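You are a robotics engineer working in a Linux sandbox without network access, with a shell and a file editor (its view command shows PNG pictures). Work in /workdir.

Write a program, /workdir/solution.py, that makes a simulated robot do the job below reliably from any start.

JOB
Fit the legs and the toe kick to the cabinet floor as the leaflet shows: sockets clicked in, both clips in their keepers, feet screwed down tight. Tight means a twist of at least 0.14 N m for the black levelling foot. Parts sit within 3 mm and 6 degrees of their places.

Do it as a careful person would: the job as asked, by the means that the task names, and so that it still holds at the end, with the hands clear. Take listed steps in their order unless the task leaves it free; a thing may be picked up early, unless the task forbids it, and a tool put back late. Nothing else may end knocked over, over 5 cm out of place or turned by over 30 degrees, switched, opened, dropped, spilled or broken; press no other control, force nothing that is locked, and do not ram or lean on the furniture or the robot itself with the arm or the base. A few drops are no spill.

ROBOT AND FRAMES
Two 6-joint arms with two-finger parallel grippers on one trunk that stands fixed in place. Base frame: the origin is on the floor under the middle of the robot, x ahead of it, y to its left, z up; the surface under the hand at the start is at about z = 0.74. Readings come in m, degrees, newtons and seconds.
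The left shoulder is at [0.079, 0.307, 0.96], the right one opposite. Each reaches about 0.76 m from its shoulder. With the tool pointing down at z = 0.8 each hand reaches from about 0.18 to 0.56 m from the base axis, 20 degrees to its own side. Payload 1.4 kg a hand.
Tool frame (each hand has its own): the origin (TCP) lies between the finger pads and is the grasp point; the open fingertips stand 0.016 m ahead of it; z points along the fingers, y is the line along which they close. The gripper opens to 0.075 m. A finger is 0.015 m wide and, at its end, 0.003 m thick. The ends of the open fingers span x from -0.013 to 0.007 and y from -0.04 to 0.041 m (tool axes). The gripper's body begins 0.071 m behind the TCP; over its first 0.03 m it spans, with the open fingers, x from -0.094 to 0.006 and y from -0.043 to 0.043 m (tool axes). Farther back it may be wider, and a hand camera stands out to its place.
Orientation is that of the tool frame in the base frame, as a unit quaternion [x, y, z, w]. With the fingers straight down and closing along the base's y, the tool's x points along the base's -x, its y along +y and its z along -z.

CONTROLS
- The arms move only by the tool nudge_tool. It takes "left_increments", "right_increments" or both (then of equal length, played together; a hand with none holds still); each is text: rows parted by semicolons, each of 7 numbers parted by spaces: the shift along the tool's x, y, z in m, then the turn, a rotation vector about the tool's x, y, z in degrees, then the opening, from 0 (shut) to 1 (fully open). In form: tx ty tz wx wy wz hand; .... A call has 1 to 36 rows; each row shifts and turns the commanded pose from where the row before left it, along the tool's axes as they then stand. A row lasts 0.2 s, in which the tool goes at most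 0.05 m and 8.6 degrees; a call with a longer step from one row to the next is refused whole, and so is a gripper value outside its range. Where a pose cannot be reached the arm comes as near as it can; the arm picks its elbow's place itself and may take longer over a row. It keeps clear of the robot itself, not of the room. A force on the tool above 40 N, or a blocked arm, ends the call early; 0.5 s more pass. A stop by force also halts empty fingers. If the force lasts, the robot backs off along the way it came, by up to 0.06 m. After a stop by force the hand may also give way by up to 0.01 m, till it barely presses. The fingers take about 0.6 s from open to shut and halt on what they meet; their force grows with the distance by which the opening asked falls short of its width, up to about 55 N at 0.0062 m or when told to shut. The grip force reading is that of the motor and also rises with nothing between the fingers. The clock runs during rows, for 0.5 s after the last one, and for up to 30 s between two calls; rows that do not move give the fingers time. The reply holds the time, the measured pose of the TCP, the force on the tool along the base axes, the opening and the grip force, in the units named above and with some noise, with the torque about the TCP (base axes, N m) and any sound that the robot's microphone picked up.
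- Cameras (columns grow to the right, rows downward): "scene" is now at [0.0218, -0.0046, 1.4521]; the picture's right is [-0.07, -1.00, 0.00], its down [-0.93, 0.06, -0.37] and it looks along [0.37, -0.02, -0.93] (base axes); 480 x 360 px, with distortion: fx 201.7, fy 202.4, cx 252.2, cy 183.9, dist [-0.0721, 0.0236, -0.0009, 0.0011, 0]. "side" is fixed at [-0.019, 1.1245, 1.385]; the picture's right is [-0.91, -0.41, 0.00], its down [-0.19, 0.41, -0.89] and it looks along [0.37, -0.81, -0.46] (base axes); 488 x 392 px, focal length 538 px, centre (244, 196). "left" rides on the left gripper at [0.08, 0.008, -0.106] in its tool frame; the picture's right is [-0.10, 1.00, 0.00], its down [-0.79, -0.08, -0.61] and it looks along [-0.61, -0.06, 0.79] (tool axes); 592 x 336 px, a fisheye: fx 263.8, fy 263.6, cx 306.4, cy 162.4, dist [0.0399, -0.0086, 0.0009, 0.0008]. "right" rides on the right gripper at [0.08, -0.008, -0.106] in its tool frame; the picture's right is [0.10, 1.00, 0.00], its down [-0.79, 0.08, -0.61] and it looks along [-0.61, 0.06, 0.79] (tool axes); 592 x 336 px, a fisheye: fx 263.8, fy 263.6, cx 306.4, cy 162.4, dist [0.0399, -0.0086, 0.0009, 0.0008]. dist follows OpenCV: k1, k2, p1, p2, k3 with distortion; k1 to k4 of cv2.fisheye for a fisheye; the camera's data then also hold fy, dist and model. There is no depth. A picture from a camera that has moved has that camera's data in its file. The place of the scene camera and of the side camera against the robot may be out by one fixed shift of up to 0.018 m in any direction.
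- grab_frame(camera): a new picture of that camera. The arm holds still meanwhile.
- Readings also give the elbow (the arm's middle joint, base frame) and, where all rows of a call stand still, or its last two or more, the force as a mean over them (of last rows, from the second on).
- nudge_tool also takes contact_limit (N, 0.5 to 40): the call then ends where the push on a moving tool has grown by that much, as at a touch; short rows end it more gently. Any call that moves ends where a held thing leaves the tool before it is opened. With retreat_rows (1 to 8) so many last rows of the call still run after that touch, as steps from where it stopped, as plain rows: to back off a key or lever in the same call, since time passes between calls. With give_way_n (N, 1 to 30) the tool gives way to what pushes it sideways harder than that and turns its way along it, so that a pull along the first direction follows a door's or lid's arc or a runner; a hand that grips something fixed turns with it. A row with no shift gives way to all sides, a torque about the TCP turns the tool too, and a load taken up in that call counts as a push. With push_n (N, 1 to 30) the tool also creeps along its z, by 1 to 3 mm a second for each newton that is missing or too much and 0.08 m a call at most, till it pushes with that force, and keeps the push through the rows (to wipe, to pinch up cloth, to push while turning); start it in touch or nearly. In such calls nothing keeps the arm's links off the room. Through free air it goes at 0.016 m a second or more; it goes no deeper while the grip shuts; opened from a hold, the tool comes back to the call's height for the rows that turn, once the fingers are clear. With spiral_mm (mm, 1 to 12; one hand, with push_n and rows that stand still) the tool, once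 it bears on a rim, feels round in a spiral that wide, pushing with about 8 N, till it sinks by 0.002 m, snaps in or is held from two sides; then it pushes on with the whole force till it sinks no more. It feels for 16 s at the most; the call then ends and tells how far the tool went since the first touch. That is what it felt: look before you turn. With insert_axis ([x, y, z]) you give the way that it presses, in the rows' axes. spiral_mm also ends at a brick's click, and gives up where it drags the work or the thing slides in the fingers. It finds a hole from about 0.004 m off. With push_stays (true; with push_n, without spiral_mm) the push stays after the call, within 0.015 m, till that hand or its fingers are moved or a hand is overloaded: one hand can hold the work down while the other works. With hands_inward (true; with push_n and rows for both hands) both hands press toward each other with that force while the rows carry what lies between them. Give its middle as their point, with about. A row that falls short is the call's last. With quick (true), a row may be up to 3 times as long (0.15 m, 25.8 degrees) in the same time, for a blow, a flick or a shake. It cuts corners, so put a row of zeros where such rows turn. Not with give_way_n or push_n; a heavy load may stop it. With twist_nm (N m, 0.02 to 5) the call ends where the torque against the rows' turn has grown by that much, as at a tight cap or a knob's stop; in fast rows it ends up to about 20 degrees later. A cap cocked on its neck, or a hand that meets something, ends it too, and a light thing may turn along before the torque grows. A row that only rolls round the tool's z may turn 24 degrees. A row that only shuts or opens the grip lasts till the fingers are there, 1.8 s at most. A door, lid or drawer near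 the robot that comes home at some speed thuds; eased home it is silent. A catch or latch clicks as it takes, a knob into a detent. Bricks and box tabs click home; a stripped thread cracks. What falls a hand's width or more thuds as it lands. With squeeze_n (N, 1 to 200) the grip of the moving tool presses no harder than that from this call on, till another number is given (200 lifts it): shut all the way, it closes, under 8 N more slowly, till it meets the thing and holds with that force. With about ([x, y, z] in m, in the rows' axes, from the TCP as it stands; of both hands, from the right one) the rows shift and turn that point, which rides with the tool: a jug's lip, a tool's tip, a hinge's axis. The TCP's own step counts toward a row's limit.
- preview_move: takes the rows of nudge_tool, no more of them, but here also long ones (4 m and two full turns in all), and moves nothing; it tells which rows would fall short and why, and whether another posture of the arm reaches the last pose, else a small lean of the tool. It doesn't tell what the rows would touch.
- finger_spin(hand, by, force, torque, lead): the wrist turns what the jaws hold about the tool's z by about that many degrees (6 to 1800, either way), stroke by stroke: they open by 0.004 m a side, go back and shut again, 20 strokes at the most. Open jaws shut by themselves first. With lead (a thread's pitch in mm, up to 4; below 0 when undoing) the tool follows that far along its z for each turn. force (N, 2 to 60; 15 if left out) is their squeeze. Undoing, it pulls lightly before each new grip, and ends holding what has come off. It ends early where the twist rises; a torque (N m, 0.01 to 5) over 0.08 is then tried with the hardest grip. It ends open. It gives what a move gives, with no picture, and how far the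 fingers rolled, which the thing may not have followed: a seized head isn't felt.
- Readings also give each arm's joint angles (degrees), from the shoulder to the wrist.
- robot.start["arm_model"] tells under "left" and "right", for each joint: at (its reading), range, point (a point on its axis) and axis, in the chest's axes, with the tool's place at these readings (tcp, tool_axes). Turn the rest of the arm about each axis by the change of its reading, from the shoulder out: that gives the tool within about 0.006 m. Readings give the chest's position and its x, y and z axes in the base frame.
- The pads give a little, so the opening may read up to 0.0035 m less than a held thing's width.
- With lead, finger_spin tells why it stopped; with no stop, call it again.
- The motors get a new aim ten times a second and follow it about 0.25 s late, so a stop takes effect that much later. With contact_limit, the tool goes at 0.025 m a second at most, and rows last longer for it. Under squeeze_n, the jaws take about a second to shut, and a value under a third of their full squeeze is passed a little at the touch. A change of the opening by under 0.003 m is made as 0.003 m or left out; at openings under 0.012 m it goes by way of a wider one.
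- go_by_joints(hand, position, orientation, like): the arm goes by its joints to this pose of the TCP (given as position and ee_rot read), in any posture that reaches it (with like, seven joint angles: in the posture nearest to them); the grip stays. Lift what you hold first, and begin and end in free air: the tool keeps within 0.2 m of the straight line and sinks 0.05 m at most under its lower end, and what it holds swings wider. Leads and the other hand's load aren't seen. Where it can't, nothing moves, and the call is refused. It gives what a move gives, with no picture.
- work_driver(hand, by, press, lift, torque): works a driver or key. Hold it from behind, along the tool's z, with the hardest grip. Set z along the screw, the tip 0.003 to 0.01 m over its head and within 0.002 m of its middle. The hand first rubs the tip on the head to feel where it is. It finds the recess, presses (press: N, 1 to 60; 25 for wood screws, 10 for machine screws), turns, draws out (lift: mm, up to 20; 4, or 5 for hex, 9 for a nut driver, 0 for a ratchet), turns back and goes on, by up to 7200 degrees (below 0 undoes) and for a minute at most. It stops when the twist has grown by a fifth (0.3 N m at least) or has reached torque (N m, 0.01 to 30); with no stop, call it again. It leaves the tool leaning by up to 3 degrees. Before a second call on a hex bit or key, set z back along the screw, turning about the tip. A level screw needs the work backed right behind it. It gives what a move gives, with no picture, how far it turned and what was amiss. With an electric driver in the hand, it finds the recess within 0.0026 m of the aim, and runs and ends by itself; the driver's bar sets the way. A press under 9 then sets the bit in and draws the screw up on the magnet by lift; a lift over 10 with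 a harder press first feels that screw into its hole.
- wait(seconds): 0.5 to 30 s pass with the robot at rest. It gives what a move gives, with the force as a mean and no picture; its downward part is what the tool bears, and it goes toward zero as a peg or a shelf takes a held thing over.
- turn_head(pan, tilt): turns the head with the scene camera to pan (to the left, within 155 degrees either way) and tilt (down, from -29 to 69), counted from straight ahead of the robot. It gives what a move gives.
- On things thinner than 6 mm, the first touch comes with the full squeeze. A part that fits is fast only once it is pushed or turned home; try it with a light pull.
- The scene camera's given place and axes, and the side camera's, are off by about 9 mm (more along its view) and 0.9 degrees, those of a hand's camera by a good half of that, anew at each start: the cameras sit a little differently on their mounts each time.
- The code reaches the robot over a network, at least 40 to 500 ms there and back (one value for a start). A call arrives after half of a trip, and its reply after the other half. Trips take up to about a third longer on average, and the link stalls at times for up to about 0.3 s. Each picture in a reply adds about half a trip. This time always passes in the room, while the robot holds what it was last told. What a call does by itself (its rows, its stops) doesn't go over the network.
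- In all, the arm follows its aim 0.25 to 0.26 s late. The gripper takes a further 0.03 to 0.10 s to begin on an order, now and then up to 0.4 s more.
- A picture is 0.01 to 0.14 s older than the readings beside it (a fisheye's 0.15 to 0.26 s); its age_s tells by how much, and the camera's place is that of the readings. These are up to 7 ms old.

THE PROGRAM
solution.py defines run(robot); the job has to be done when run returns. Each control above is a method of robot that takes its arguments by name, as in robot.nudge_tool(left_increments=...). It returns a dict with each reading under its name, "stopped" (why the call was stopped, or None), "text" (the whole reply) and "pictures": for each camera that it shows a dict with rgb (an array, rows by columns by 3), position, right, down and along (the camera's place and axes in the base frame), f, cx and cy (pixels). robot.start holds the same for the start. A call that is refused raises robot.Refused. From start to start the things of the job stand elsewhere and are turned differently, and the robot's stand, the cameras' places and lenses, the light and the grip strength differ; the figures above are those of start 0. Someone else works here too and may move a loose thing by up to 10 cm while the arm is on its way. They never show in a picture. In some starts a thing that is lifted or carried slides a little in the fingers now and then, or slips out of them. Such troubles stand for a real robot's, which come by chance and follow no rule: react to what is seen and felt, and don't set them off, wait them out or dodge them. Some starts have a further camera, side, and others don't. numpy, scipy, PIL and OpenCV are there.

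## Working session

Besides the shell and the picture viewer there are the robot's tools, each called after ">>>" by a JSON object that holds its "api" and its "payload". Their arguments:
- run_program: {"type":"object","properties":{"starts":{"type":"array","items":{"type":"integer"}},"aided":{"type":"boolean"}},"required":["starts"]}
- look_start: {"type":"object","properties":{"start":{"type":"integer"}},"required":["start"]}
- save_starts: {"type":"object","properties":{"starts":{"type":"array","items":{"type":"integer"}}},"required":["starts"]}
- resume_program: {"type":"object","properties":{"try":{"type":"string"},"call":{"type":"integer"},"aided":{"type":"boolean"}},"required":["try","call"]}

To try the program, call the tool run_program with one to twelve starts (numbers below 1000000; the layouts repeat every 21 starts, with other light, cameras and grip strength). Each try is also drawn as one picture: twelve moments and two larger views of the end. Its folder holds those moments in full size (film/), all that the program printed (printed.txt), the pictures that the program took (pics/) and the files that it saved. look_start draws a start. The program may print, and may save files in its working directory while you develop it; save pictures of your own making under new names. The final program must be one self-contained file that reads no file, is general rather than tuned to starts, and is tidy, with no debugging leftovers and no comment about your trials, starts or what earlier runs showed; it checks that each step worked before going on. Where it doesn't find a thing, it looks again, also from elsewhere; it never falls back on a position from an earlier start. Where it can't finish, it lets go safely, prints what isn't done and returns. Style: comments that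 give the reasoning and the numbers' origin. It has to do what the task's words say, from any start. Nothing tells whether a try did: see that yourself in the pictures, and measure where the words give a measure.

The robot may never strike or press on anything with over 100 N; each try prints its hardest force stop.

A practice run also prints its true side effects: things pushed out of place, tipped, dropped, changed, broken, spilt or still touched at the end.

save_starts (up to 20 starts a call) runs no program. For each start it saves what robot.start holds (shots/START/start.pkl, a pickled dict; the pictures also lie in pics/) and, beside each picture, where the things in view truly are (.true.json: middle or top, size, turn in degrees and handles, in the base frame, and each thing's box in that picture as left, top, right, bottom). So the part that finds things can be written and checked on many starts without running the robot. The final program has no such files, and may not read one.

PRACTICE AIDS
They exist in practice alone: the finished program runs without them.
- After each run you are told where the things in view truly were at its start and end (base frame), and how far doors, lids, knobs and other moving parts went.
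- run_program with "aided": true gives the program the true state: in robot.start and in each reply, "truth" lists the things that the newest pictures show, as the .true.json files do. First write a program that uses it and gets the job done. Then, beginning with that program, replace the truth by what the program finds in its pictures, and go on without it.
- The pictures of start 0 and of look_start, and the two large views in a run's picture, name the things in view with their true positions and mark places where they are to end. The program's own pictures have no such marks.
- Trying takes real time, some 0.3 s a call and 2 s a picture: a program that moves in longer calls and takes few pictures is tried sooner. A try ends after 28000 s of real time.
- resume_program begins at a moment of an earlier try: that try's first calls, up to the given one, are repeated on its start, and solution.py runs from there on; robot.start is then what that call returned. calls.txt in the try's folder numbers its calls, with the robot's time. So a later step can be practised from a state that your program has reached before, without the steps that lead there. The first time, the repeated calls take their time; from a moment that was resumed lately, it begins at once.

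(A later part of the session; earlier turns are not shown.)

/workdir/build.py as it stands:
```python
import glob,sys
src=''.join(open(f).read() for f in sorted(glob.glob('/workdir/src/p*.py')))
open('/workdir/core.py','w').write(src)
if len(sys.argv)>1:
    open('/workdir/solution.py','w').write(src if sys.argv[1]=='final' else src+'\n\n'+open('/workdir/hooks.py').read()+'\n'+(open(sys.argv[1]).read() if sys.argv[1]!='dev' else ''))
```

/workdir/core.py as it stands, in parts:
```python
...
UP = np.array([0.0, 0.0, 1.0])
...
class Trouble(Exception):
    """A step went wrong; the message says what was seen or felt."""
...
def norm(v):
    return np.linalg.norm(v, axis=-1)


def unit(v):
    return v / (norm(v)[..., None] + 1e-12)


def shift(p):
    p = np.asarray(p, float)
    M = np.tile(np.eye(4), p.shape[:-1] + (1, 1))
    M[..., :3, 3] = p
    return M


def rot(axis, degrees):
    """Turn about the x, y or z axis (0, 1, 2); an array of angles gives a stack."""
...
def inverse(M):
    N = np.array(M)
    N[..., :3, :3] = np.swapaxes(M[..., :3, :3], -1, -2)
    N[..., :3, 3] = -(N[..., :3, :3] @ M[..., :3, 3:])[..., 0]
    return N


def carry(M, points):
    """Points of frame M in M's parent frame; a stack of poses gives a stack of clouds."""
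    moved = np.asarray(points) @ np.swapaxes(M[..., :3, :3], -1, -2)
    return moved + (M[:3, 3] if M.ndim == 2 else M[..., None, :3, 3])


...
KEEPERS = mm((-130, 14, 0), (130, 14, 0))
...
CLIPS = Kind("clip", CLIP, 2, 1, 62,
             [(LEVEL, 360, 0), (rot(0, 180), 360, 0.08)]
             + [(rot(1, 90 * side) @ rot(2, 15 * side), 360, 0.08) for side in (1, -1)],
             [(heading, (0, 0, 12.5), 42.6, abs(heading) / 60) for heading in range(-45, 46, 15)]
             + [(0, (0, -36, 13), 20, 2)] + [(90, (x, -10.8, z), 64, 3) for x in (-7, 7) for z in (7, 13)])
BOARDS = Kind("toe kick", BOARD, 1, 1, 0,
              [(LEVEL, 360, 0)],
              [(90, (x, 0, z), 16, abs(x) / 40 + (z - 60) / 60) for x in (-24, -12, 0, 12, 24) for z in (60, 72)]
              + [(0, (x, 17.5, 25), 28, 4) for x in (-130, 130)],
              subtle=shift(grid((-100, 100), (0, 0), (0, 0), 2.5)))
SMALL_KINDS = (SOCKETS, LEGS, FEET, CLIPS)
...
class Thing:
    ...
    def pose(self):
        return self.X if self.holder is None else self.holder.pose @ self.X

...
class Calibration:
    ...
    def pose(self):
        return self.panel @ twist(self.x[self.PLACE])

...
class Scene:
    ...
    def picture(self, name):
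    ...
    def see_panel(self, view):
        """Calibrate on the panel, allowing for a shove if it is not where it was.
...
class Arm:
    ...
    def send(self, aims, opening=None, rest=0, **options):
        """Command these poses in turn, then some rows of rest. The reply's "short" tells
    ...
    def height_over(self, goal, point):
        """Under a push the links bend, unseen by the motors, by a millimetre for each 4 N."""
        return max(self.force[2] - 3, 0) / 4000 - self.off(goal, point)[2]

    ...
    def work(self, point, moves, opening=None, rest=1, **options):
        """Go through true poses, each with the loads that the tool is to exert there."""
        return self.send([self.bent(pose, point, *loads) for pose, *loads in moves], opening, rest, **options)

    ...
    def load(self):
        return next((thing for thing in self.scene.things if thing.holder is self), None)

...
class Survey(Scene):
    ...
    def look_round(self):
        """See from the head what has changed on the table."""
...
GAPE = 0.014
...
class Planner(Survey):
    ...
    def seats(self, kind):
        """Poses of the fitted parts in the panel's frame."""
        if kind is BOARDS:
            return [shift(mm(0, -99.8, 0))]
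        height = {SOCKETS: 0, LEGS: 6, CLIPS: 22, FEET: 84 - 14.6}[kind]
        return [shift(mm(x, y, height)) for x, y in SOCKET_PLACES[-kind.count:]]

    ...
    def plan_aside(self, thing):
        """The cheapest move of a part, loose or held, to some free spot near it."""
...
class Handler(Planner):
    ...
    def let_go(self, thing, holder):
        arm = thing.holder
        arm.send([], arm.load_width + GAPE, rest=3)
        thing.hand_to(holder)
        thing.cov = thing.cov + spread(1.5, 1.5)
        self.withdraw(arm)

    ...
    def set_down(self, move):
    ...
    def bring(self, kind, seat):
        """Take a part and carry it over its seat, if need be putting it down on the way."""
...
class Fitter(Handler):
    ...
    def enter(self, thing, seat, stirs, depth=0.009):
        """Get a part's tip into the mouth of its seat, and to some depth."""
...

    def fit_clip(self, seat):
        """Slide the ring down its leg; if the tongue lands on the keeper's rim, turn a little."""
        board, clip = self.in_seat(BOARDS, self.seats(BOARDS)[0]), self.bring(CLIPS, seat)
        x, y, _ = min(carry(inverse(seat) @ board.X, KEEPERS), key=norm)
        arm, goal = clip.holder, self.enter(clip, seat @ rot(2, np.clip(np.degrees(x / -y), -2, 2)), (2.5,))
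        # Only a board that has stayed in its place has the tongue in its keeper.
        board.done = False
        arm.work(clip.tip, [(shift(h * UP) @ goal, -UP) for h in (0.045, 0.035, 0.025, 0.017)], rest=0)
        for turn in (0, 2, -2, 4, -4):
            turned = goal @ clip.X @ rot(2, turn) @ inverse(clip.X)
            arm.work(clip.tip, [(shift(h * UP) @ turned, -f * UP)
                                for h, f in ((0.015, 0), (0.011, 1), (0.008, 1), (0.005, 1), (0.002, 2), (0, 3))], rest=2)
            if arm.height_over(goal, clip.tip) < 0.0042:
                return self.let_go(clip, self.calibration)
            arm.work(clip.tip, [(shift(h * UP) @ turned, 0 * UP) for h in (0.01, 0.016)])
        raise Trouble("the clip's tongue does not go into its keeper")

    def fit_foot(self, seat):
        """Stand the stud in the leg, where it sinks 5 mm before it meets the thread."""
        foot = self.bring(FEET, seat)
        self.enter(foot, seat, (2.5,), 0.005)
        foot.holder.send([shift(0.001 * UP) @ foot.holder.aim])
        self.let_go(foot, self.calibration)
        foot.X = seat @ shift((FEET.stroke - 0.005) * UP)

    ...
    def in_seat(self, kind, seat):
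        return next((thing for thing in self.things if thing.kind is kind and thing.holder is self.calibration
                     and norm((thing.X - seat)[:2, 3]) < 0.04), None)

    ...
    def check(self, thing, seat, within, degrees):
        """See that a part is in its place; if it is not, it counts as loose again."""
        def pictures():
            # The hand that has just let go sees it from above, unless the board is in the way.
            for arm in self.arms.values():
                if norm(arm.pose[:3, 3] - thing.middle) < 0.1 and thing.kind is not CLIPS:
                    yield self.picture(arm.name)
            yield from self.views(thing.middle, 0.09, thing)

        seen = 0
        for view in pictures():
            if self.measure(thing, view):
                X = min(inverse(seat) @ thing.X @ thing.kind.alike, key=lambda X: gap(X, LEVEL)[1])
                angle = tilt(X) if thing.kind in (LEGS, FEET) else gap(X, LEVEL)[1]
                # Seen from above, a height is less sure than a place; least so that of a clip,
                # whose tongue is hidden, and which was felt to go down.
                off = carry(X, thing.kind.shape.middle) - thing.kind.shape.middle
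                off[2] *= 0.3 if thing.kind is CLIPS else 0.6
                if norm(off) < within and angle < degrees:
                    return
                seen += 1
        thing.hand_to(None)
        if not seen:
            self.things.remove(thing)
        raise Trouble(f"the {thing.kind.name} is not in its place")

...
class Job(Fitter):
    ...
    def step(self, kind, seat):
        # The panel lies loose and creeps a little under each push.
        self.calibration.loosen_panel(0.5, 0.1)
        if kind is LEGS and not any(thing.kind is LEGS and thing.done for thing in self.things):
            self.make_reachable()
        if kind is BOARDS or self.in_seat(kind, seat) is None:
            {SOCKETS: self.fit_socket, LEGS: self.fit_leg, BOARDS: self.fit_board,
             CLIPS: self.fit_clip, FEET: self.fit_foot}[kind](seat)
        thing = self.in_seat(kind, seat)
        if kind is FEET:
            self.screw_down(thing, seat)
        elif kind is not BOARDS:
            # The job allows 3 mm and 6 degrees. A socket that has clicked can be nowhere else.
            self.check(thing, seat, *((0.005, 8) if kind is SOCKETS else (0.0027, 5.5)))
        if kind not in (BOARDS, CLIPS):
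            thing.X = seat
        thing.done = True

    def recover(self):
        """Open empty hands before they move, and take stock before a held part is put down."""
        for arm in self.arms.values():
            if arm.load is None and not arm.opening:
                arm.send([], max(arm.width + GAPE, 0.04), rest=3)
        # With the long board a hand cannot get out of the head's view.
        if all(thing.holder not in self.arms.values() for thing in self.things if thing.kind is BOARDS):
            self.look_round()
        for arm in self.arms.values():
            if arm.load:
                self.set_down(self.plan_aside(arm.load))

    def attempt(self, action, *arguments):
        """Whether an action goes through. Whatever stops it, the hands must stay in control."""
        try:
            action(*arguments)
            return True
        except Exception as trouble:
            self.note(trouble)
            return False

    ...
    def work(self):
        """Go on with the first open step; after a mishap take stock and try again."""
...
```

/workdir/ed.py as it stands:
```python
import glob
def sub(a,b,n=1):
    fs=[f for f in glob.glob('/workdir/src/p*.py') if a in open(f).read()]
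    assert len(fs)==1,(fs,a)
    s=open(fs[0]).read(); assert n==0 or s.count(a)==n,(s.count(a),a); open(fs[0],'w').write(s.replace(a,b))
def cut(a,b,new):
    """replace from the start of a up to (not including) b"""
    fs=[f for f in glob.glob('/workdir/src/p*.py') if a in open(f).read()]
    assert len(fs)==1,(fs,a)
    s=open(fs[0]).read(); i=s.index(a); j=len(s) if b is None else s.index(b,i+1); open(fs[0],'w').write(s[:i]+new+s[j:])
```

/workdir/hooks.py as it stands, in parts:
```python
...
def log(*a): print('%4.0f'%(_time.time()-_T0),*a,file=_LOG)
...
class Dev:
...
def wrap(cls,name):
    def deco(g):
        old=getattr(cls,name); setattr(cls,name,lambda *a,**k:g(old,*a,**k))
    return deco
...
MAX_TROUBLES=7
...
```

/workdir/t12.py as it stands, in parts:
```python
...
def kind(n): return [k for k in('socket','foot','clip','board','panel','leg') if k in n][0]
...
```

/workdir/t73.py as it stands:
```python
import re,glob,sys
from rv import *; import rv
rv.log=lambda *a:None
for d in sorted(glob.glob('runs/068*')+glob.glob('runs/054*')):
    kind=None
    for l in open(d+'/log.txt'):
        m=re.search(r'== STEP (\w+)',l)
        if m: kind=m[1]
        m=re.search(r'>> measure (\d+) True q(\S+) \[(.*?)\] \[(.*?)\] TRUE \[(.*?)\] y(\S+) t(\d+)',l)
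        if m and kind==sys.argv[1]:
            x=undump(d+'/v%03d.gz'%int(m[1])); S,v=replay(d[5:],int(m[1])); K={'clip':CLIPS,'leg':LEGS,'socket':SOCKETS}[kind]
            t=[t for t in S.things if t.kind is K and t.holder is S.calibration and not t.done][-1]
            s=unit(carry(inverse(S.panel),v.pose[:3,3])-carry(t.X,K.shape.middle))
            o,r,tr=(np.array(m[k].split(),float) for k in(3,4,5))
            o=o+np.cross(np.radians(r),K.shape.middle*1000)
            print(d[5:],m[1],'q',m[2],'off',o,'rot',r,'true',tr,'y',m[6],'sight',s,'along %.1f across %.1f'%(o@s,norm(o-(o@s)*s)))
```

```bash
cd /workdir && python3 t73.py leg | sed 's/  */ /g; s/\[ /[/g; s/ \]/]/g; s/_start/_/' | awk '{print $1,$2,$(NF-2),$NF}' | python3 -c "
import sys,numpy as np
R=[l.split() for l in sys.stdin]; a=np.array([r[2:] for r in R],float); print(len(a),a.mean(0),a.std(0),a.min(0),a.max(0)); print([r for r in R if abs(float(r[2]))>2.5 or float(r[3])>1.8])"; python3 t73.py socket | sed 's/  */ /g; s/\[ /[/g; s/ \]/]/g; s/_start/_/' | awk '{print $1,$2,$(NF-2),$NF}' | python3 -c "
import sys,numpy as np
R=[l.split() for l in sys.stdin]; a=np.array([r[2:] for r in R],float); print(len(a),a.mean(0),a.std(0),a.min(0),a.max(0)); print([r for r in R if abs(float(r[2]))>3 or float(r[3])>2.5])"; grep -E "STEP|TROUBLE|check_board|>> watch" runs/068_start170/log.txt | sed -n '/STEP toe/,/STEP foot/p' | sed 's/  */ /g; s/\[ /[/g; s/ \]/]/g' | cut -c1-130
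```

```text
60 [1.45666667 0.41833333] [0.67363854 0.18928961] [-0.3  0.1] [3.  0.7]
[['054_122', '57', '2.8', '0.6'], ['068_170', '44', '3.0', '0.6'], ['068_172', '40', '2.8', '0.2']]
61 [1.13770492 0.43442623] [0.55608819 0.24352954] [-0.1  0.1] [3.3 1.4]
[['068_168', '27', '3.3', '1.2']]
 393 == STEP toe kick [514. 96.] call 309 t630 cpu56
 407 >> watch 56 q0.89 [5.4 6. 18.8] [1.1 -1.3 -1.1] TRUE [6. 5.6 20.] y-1 t4
 410 >> watch 57 q0.87 [-0.4 -0.3 7.9] [0.2 0. 0.9] TRUE [1. -0.4 9.] y1 t3
 437 >> check_board [2.4 -0.1 -0.3] [-0.2 -0. 0.1] TRUE [1.9 -0.4 0.] y-0 t0
 446 >> watch 61 q0.81 [3.9 -0.1 8.4] [-0.2 -0.2 -0.2] TRUE [3.9 0.6 5.] y-0 t1
 450 >> watch 62 q0.79 [-0.3 -0.3 5.9] [-0.1 0.2 -0.2] TRUE [-0.1 -0.4 2.] y-0 t0
 467 >> check_board [0.3 -0.9 -0.3] [-0.2 -0. -0.1] TRUE [-0.1 -0.4 0.] y-0 t0
 467 == STEP clip [460. -33.] call 374 t774 cpu64
 480 >> watch 66 q0.73 [-0.4 3.4 83.3] [1.5 -0.3 -0.8] TRUE [-1.2 3.4 83.] y-1 t2
 484 >> watch 67 q0.72 [0.8 -0.2 71.1] [-0.2 0.2 1.1] TRUE [0.8 -1.6 71.] y1 t0
 502 !! TROUBLE the clip is not in its place call 408 pic 70 attempt step check
 505 == STEP toe kick [514. 97.] call 410 t846 cpu68
 516 >> check_board [0.1 -0.8 -0.4] [-0.2 0. -0.1] TRUE [-0.3 -0.4 0.] y-0 t0
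 516 == STEP clip [460. -34.] call 417 t869 cpu71
 535 >> watch 77 q0.68 [0.2 1.4 80.7] [2.2 0.3 -1.3] TRUE [-0.2 0.4 80.] y-1 t2
 538 >> watch 78 q0.64 [-0.2 0.1 67.6] [-0.6 0.3 0.7] TRUE [-0.2 0.4 68.] y1 t1
 555 == STEP toe kick [515. 97.] call 452 t942 cpu74
 566 >> check_board [0.3 -0.8 -0.5] [-0.2 -0. -0.1] TRUE [-0.3 -1.4 0.] y-0 t0
 566 == STEP clip [460. 227.] call 459 t963 cpu77
 584 >> watch 83 q0.75 [93. 79.9 2.5] [0.5 -0. 46.3] TRUE [100. 84. 4.] y46 t1
 607 >> watch 86 q0.67 [1.1 0.9 89.9] [1. -0.2 0.5] TRUE [0.9 -0.2 90.] y1 t1
 610 >> watch 87 q0.66 [-1.9 -0.1 67.9] [0.1 1.1 0.3] TRUE [-2.1 -1.2 68.] y1 t1
 633 !! TROUBLE the clip's tongue does not go into its keeper call 517 pic 87 attempt step fit_clip
 642 >> watch 89 q0.76 [92. 80.4 3.] [0.6 -0.5 44.5] TRUE [100.1 83.1 4.] y45 t1
 648 == STEP toe kick [514. 97.] call 531 t1118 cpu85
 659 >> check_board [0.2 -0.8 -0.4] [-0.2 -0.1 -0.1] TRUE [-0.2 -1.4 0.] y-0 t0
 659 == STEP clip [459. 227.] call 539 t1146 cpu88
 668 >> watch 93 q0.72 [0.7 2.2 88.3] [0.5 -0.3 0.4] TRUE [0.9 1.8 89.] y1 t1
 671 >> watch 94 q0.71 [-0.7 1. 68.5] [0.4 0.5 0.4] TRUE [-1.1 -0.1 68.] y1 t0
 685 == STEP toe kick [515. 97.] call 563 t1195 cpu91
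 697 >> check_board [0.3 -0.6 -0.3] [-0.1 -0.1 -0.1] TRUE [-0.3 -1.4 0.] y-0 t0
 697 == STEP foot [461. -33.] call 571 t1223 cpu93
```

```bash
cd /workdir && python3 - <<'EOF'
from ed import *
cut('''                # Seen from above, a height is less sure than a place''','''                if norm(off) < within''','''                # A distance from the camera is less sure than a direction; least so that of a clip,
                # whose tongue is hidden, and which was felt to go down.
                middle = thing.kind.shape.middle
                off, sight = carry(X, middle) - middle, unit(carry(inverse(self.panel @ seat), view.pose[:3, 3]) - middle)
                off -= (0.72 if thing.kind is CLIPS else 0.4) * (off @ sight) * sight
''')
sub("(0.0027, 5.5)","(0.003, 5.5)")
EOF
sed -n '/picture 87 /,/TROUBLE/p;/picture 94 /,/== result/p' runs/068_start170/log.txt | grep -E 'work|settle|call' | sed 's/  */ /g; s/\[ /[/g; s/ \]/]/g' | cut -c1-150; grep -n "CLIP =" -B3 -A12 src/p2_shapes.py; grep -n "KEEPER" src/p2_shapes.py
```

```text
 609 picture 87 left call 503
 611 settle 2 [-0.3 0. -0.5] [-0.1 0.1 0.1] F1
 618 >> work 506 [1.9 -0.4 50.3] [-0.2 -0.7 -0.4] F [0. 0.7 -0.2] T [0.0, 0.03, 0.01] w40.8
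 619 >> work 507 [2.6 1.1 15.7] [-0.1 -0.6 -0.3] F [-0.5 0.3 0.4] T [0.03, 0.06, 0.02] w40.8
 621 >> work 508 [1.2 1.6 7.2] [0.1 -0.2 -0.3] F [-1.6 0.3 20.5] T [-0.18, -1.11, 0.02] w40.8
 622 >> work 509 [0.6 0.4 11.4] [-0.2 -0.2 -0.4] F [1.4 -0.3 -0.8] T [0.01, 0.01, -0.03] w40.8
 623 >> work 510 [-0.7 1.6 7.4] [-0. 0.1 1.] F [-1.8 1.5 20.4] T [-0.56, -1.18, -0.04] w40.8
 624 >> work 511 [-0.3 0.5 12.2] [-0. 0.1 1.] F [-1.3 0.2 -0.4] T [-0.05, -0.04, -0.07] w40.8
 626 >> work 512 [2.8 1.2 6.9] [-0.1 -1.3 -1.8] F [-2.9 -0.9 19.] T [0.4, -1.11, 0.15] w40.8
 627 >> work 513 [1.4 0.4 11.2] [-0.1 -0.8 -2.] F [-2. 0. -1.1] T [-0.01, -0.02, 0.02] w40.8
 629 >> work 514 [-0.1 0.7 6.7] [-0.1 0. 2.] F [-5. 1.1 20.1] T [-0.49, -1.15, -0.2] w40.8
 630 >> work 515 [-0.4 0.8 11.6] [-0.2 -0.2 2.9] F [-1.4 0.5 -0.9] T [-0.07, -0.01, -0.03] w40.8
 632 >> work 516 [3. 1.4 7.3] [0. -1.5 -3.7] F [-4.7 -0.8 19.4] T [0.48, -1.16, 0.14] w40.8
 633 >> work 517 [2. 0.7 11.4] [-0.2 -1.3 -4.1] F [-0.9 0.9 -1.4] T [0.04, -0.04, 0.05] w40.8
 633 !! TROUBLE the clip's tongue does not go into its keeper call 517 pic 87 attempt step fit_clip
 671 picture 94 left call 554
 672 settle 1 [0.1 -0. -0.7] [0.1 0.1 0.] F1
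 678 >> work 556 [2.1 1.9 52.] [0.7 -0.6 -0.2] F [-0.1 -0.8 1.6] T [0.03, 0.04, -0.01] w39.8
 679 >> work 557 [1.9 1.5 18.4] [0.4 -0.7 -0.3] F [0.5 0.1 1.4] T [-0.01, 0.06, -0.02] w39.8
 681 >> work 558 [1.3 1.3 0.1] [0.4 -0.6 -0.4] F [-0.5 1.4 3.3] T [-0.06, 0.03, 0.01] w39.8
 685 picture 95 left call 563
153-LEG = Shape([box((-11, 11), (-11, 11), (0, 16), GREY), Tube((0, 0), 15.9, (16, 77.7), GREY, 10.4)],
154-            {GREY: 1, BLACK: 0.6, WHITE: 0.3})
155-FOOT = Shape([Tube((0, 0), 9.3, (0, 17.5), BLACK), Tube((0, 0), 23.3, (17.5, 31.3), BLACK)], DARK)
156:CLIP = Shape([Tube((0, 0), 21.3, (0, 20), BLUE, 16.5), box((-10.2, 10.2), (-42.8, -18), (15.5, 20), BLUE),
157-              box((-10.2, 10.2), (-42.8, -38.5), (0, 15.5), BLUE)], {BLUE: 1})
158-KEEPERS = mm((-130, 14, 0), (130, 14, 0))
159-# Brown front and top, bare back with a loop, the keeper, for each front leg.
160-BOARD = Shape([box((-190, 190), (-7.3, 7.8), (0, 84.5), WOOD),
161-               box((-190, 190), (-7.8, -7.3), (0, 85), BROWN),
162-               box((-190, 190), (-7.8, 7.8), (84.5, 85), BROWN)]
163-              + [box(np.add(x, span), y, (18, 32), BLACK) for x in (-130, 130)
164-                 for span, y in (((-14, 14), (7.8, 10.5)), ((-14, 14), (18, 20.5)),
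165-                                 ((-14, -11.5), (8, 20)), ((11.5, 14), (8, 20)))],
166-              {BROWN: 1, BLACK: 0.8, WOOD: 1})
167-
168-# A finger is a wedge: (z, back x, front x, thickness) of its sections, in the tool frame.
158:KEEPERS = mm((-130, 14, 0), (130, 14, 0))
```

```bash
cd /workdir && for r in 029_start8 039_start37 047_start107 048_start112 048_start113 054_start124 068_start173; do echo "== $r $(grep -c 'left the tool' runs/$r/log.txt)"; grep -A1 "left the tool" runs/$r/log.txt | grep -E "TROUBLE|left the" | sed 's/  */ /g' | cut -c1-150; done; grep -h TROUBLE runs/048*/log.txt runs/054*/log.txt runs/068*/log.txt | sed 's/.*TROUBLE //; s/ call .*//; s/[0-9.]*//g' | sort | uniq -c | sort -rn | head -30
```

```text
== 029_start8 1
 232 call 489 nudge_tool {'twist_nm': 0.12, 'squeeze_n': 8} stopped in row 29 (left hand): the held thing left the tool; the commanded pose is now the
== 039_start37 1
 190 call 108 nudge_tool {} stopped in row 3 (right hand): the held thing left the tool; the commanded pose is now the measured one
 190 !! TROUBLE the socket slipped out of the fingers call 108 pic 22 attempt step fit_socket bring carry_out grasp follow send
== 047_start107 1
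1393 call 898 nudge_tool {'twist_nm': 0.07} stopped in row 30 (left hand): the held thing left the tool; the commanded pose is now the measured one
== 048_start112 3
 423 call 290 nudge_tool {} stopped in row 1 (right hand): the held thing left the tool; the commanded pose is now the measured one
 423 !! TROUBLE the toe kick slipped out of the fingers call 290 pic 49 attempt step fit_board place_board bring carry_out travel follow send
 653 call 457 nudge_tool {} stopped in row 8 (right hand): the held thing left the tool; the commanded pose is now the measured one
 653 !! TROUBLE the clip slipped out of the fingers call 457 pic 75 attempt step fit_clip bring carry_out set_down travel follow send
1010 call 685 nudge_tool {} stopped in row 8 (left hand): the held thing left the tool; the commanded pose is now the measured one
1010 !! TROUBLE the foot slipped out of the fingers call 685 pic 99 attempt step fit_foot bring carry_out travel follow send
== 048_start113 1
1160 call 789 nudge_tool {'twist_nm': 0.14} stopped in row 7 (left hand): the held thing left the tool; the commanded pose is now the measured one
== 054_start124 1
1230 call 830 nudge_tool {} heard: thud | stopped in row 13 (left hand): the held thing left the tool; the commanded pose is now the measured one
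1230 !! TROUBLE the foot slipped out of the fingers call 830 pic 116 attempt recover set_down travel follow send
== 068_start173 1
 248 call 157 nudge_tool {} stopped in row 5 (right hand): the held thing left the tool; the commanded pose is now the measured one
 248 !! TROUBLE the socket slipped out of the fingers call 157 pic 27 attempt step fit_socket enter line_up settle come_again send
     13 no clip can be taken
      5 the clip is not in its place
      4     if Devtroubles>=MAX_TROUBLES: raise TooMany('too many troubles')
      3 the socket does not find its seat
      3 the fingers closed to  m on the foot
      2 there is no way to put the foot aside
      2 the foot slipped out of the fingers
      2 the fingers closed to  m on the socket
      2 the clip's tongue does not go into its keeper
      2 a socket is no longer where it was
      2 a foot is no longer where it was
      1 the toe kick slipped out of the fingers
      1 the socket slipped out of the fingers
      1 the right arm was stopped on its way: out of reach
      1 the panel is not where it was
      1 the panel does not go back to its place
      1 the left hand has met something
      1 the left arm was stopped on its way: out of reach
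      1 the fingers do not get to the socket
      1 the fingers do not get down to the foot
      1 the clip slipped out of the fingers
      1 as the socket sits in the fingers, it cannot be fitted
      1 as the foot sits in the fingers, it cannot be fitted
      1 a clip is no longer where it was
```

```bash
cd /workdir && cat > ed30.py <<'EOF'
from ed import *
cut('''    def recover(self):''','''    def attempt(self''','''    def recover(self):
        """Open empty hands before they move, put down what is held, and take stock."""
        for arm in self.arms.values():
            if arm.load is None and not arm.opening:
                arm.send([], max(arm.width + GAPE, 0.04), rest=3)
        for arm in self.arms.values():
            # Only a panel that has moved is worth taking a part past the table's edge, out of
            # the head's view. With the long board a hand cannot get there at all.
            if arm.load and arm.load.kind is not BOARDS and self.see_panel(self.picture(arm.name)) is False:
                self.look_round()
            if arm.load:
                self.set_down(self.plan_aside(arm.load))
        self.look_round()

''')
cut('''    def fit_clip(self, seat):''','''    def fit_foot(''','''    def fit_clip(self, seat):
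        """Slide the ring down its leg. If the tongue lands on the keeper's rim, turn it a little,
        or push the ring across its play on the leg."""
        board, clip = self.in_seat(BOARDS, self.seats(BOARDS)[0]), self.bring(CLIPS, seat)
        x, y, _ = min(carry(inverse(seat) @ board.X, KEEPERS), key=norm)
        arm, goal = clip.holder, self.enter(clip, seat @ rot(2, np.clip(np.degrees(x / -y), -2, 2)), (2.5,))
        across = y - carry(inverse(seat) @ self.seats(BOARDS)[0], KEEPERS)[0, 1]
        push = np.copysign(0.0025, across)
        # Only a board that has stayed in its place has the tongue in its keeper.
        board.done = False
        arm.work(clip.tip, [(shift(h * UP) @ goal, -UP) for h in (0.045, 0.035, 0.025, 0.017)], rest=0)
        for turn, aside in ((0, np.clip(2 * across, -0.002, 0.002)), (2, push), (-2, push), (0, -push), (4, 0), (-4, 0)):
            tried = goal @ clip.X @ shift([0, aside, 0]) @ rot(2, turn) @ inverse(clip.X)
            arm.work(clip.tip, [(shift(h * UP) @ tried, -f * UP)
                                for h, f in ((0.015, 0), (0.011, 1), (0.008, 1), (0.005, 1), (0.002, 2), (0, 3))], rest=2)
            if arm.height_over(goal, clip.tip) < 0.0042:
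                return self.let_go(clip, self.calibration)
            arm.work(clip.tip, [(shift(h * UP) @ tried, 0 * UP) for h in (0.01, 0.016)])
        raise Trouble("the clip's tongue does not go into its keeper")

''')
EOF
python3 ed30.py; cat > drops.py <<'EOF'
# practice only: let a carried part fall now and then, to exercise the recovery
import sys as _sys
_rng=np.random.default_rng(_ST); DROP_ROW=3.5/1050; DROP_KINDS=SMALL_KINDS; MAX_TROUBLES=16
@wrap(Arm,'send')
def _(old,A,aims,opening=None,rest=0,**k):
    caller=_sys._getframe(2).f_code.co_name
    if A.load and A.load.kind in DROP_KINDS and caller in('follow','come_again') and len(aims) and not A.opening and _rng.random()<DROP_ROW*(len(aims)+1):
        i=int(_rng.integers(1,len(aims)+1)); old(A,aims[:i],opening,0)
        log('!! DROP',A.load.kind.name,np.round(A.load.middle*1000),caller,'call',Dev.calls); print('drop',A.load.kind.name)
        old(A,[],A.load_width+0.016,3); return old(A,[],0,3)
    return old(A,aims,opening,rest,**k)
EOF
python3 build.py drops.py && python3 lint.py 130; python3 - <<'EOF'
import sys; sys.path.insert(0,'/workdir')
from core import *
P=Planner.seats(None,CLIPS); B=Planner.seats(None,BOARDS)[0]
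for s in P: print(carry(inverse(s)@B,KEEPERS)*1000)
EOF
```

```text
unbound []
unused []
no such attr []
long [] lines 2778
[[  0.  -40.8 -22. ]
 [260.  -40.8 -22. ]]
[[-260.   -40.8  -22. ]
 [   0.   -40.8  -22. ]]
```

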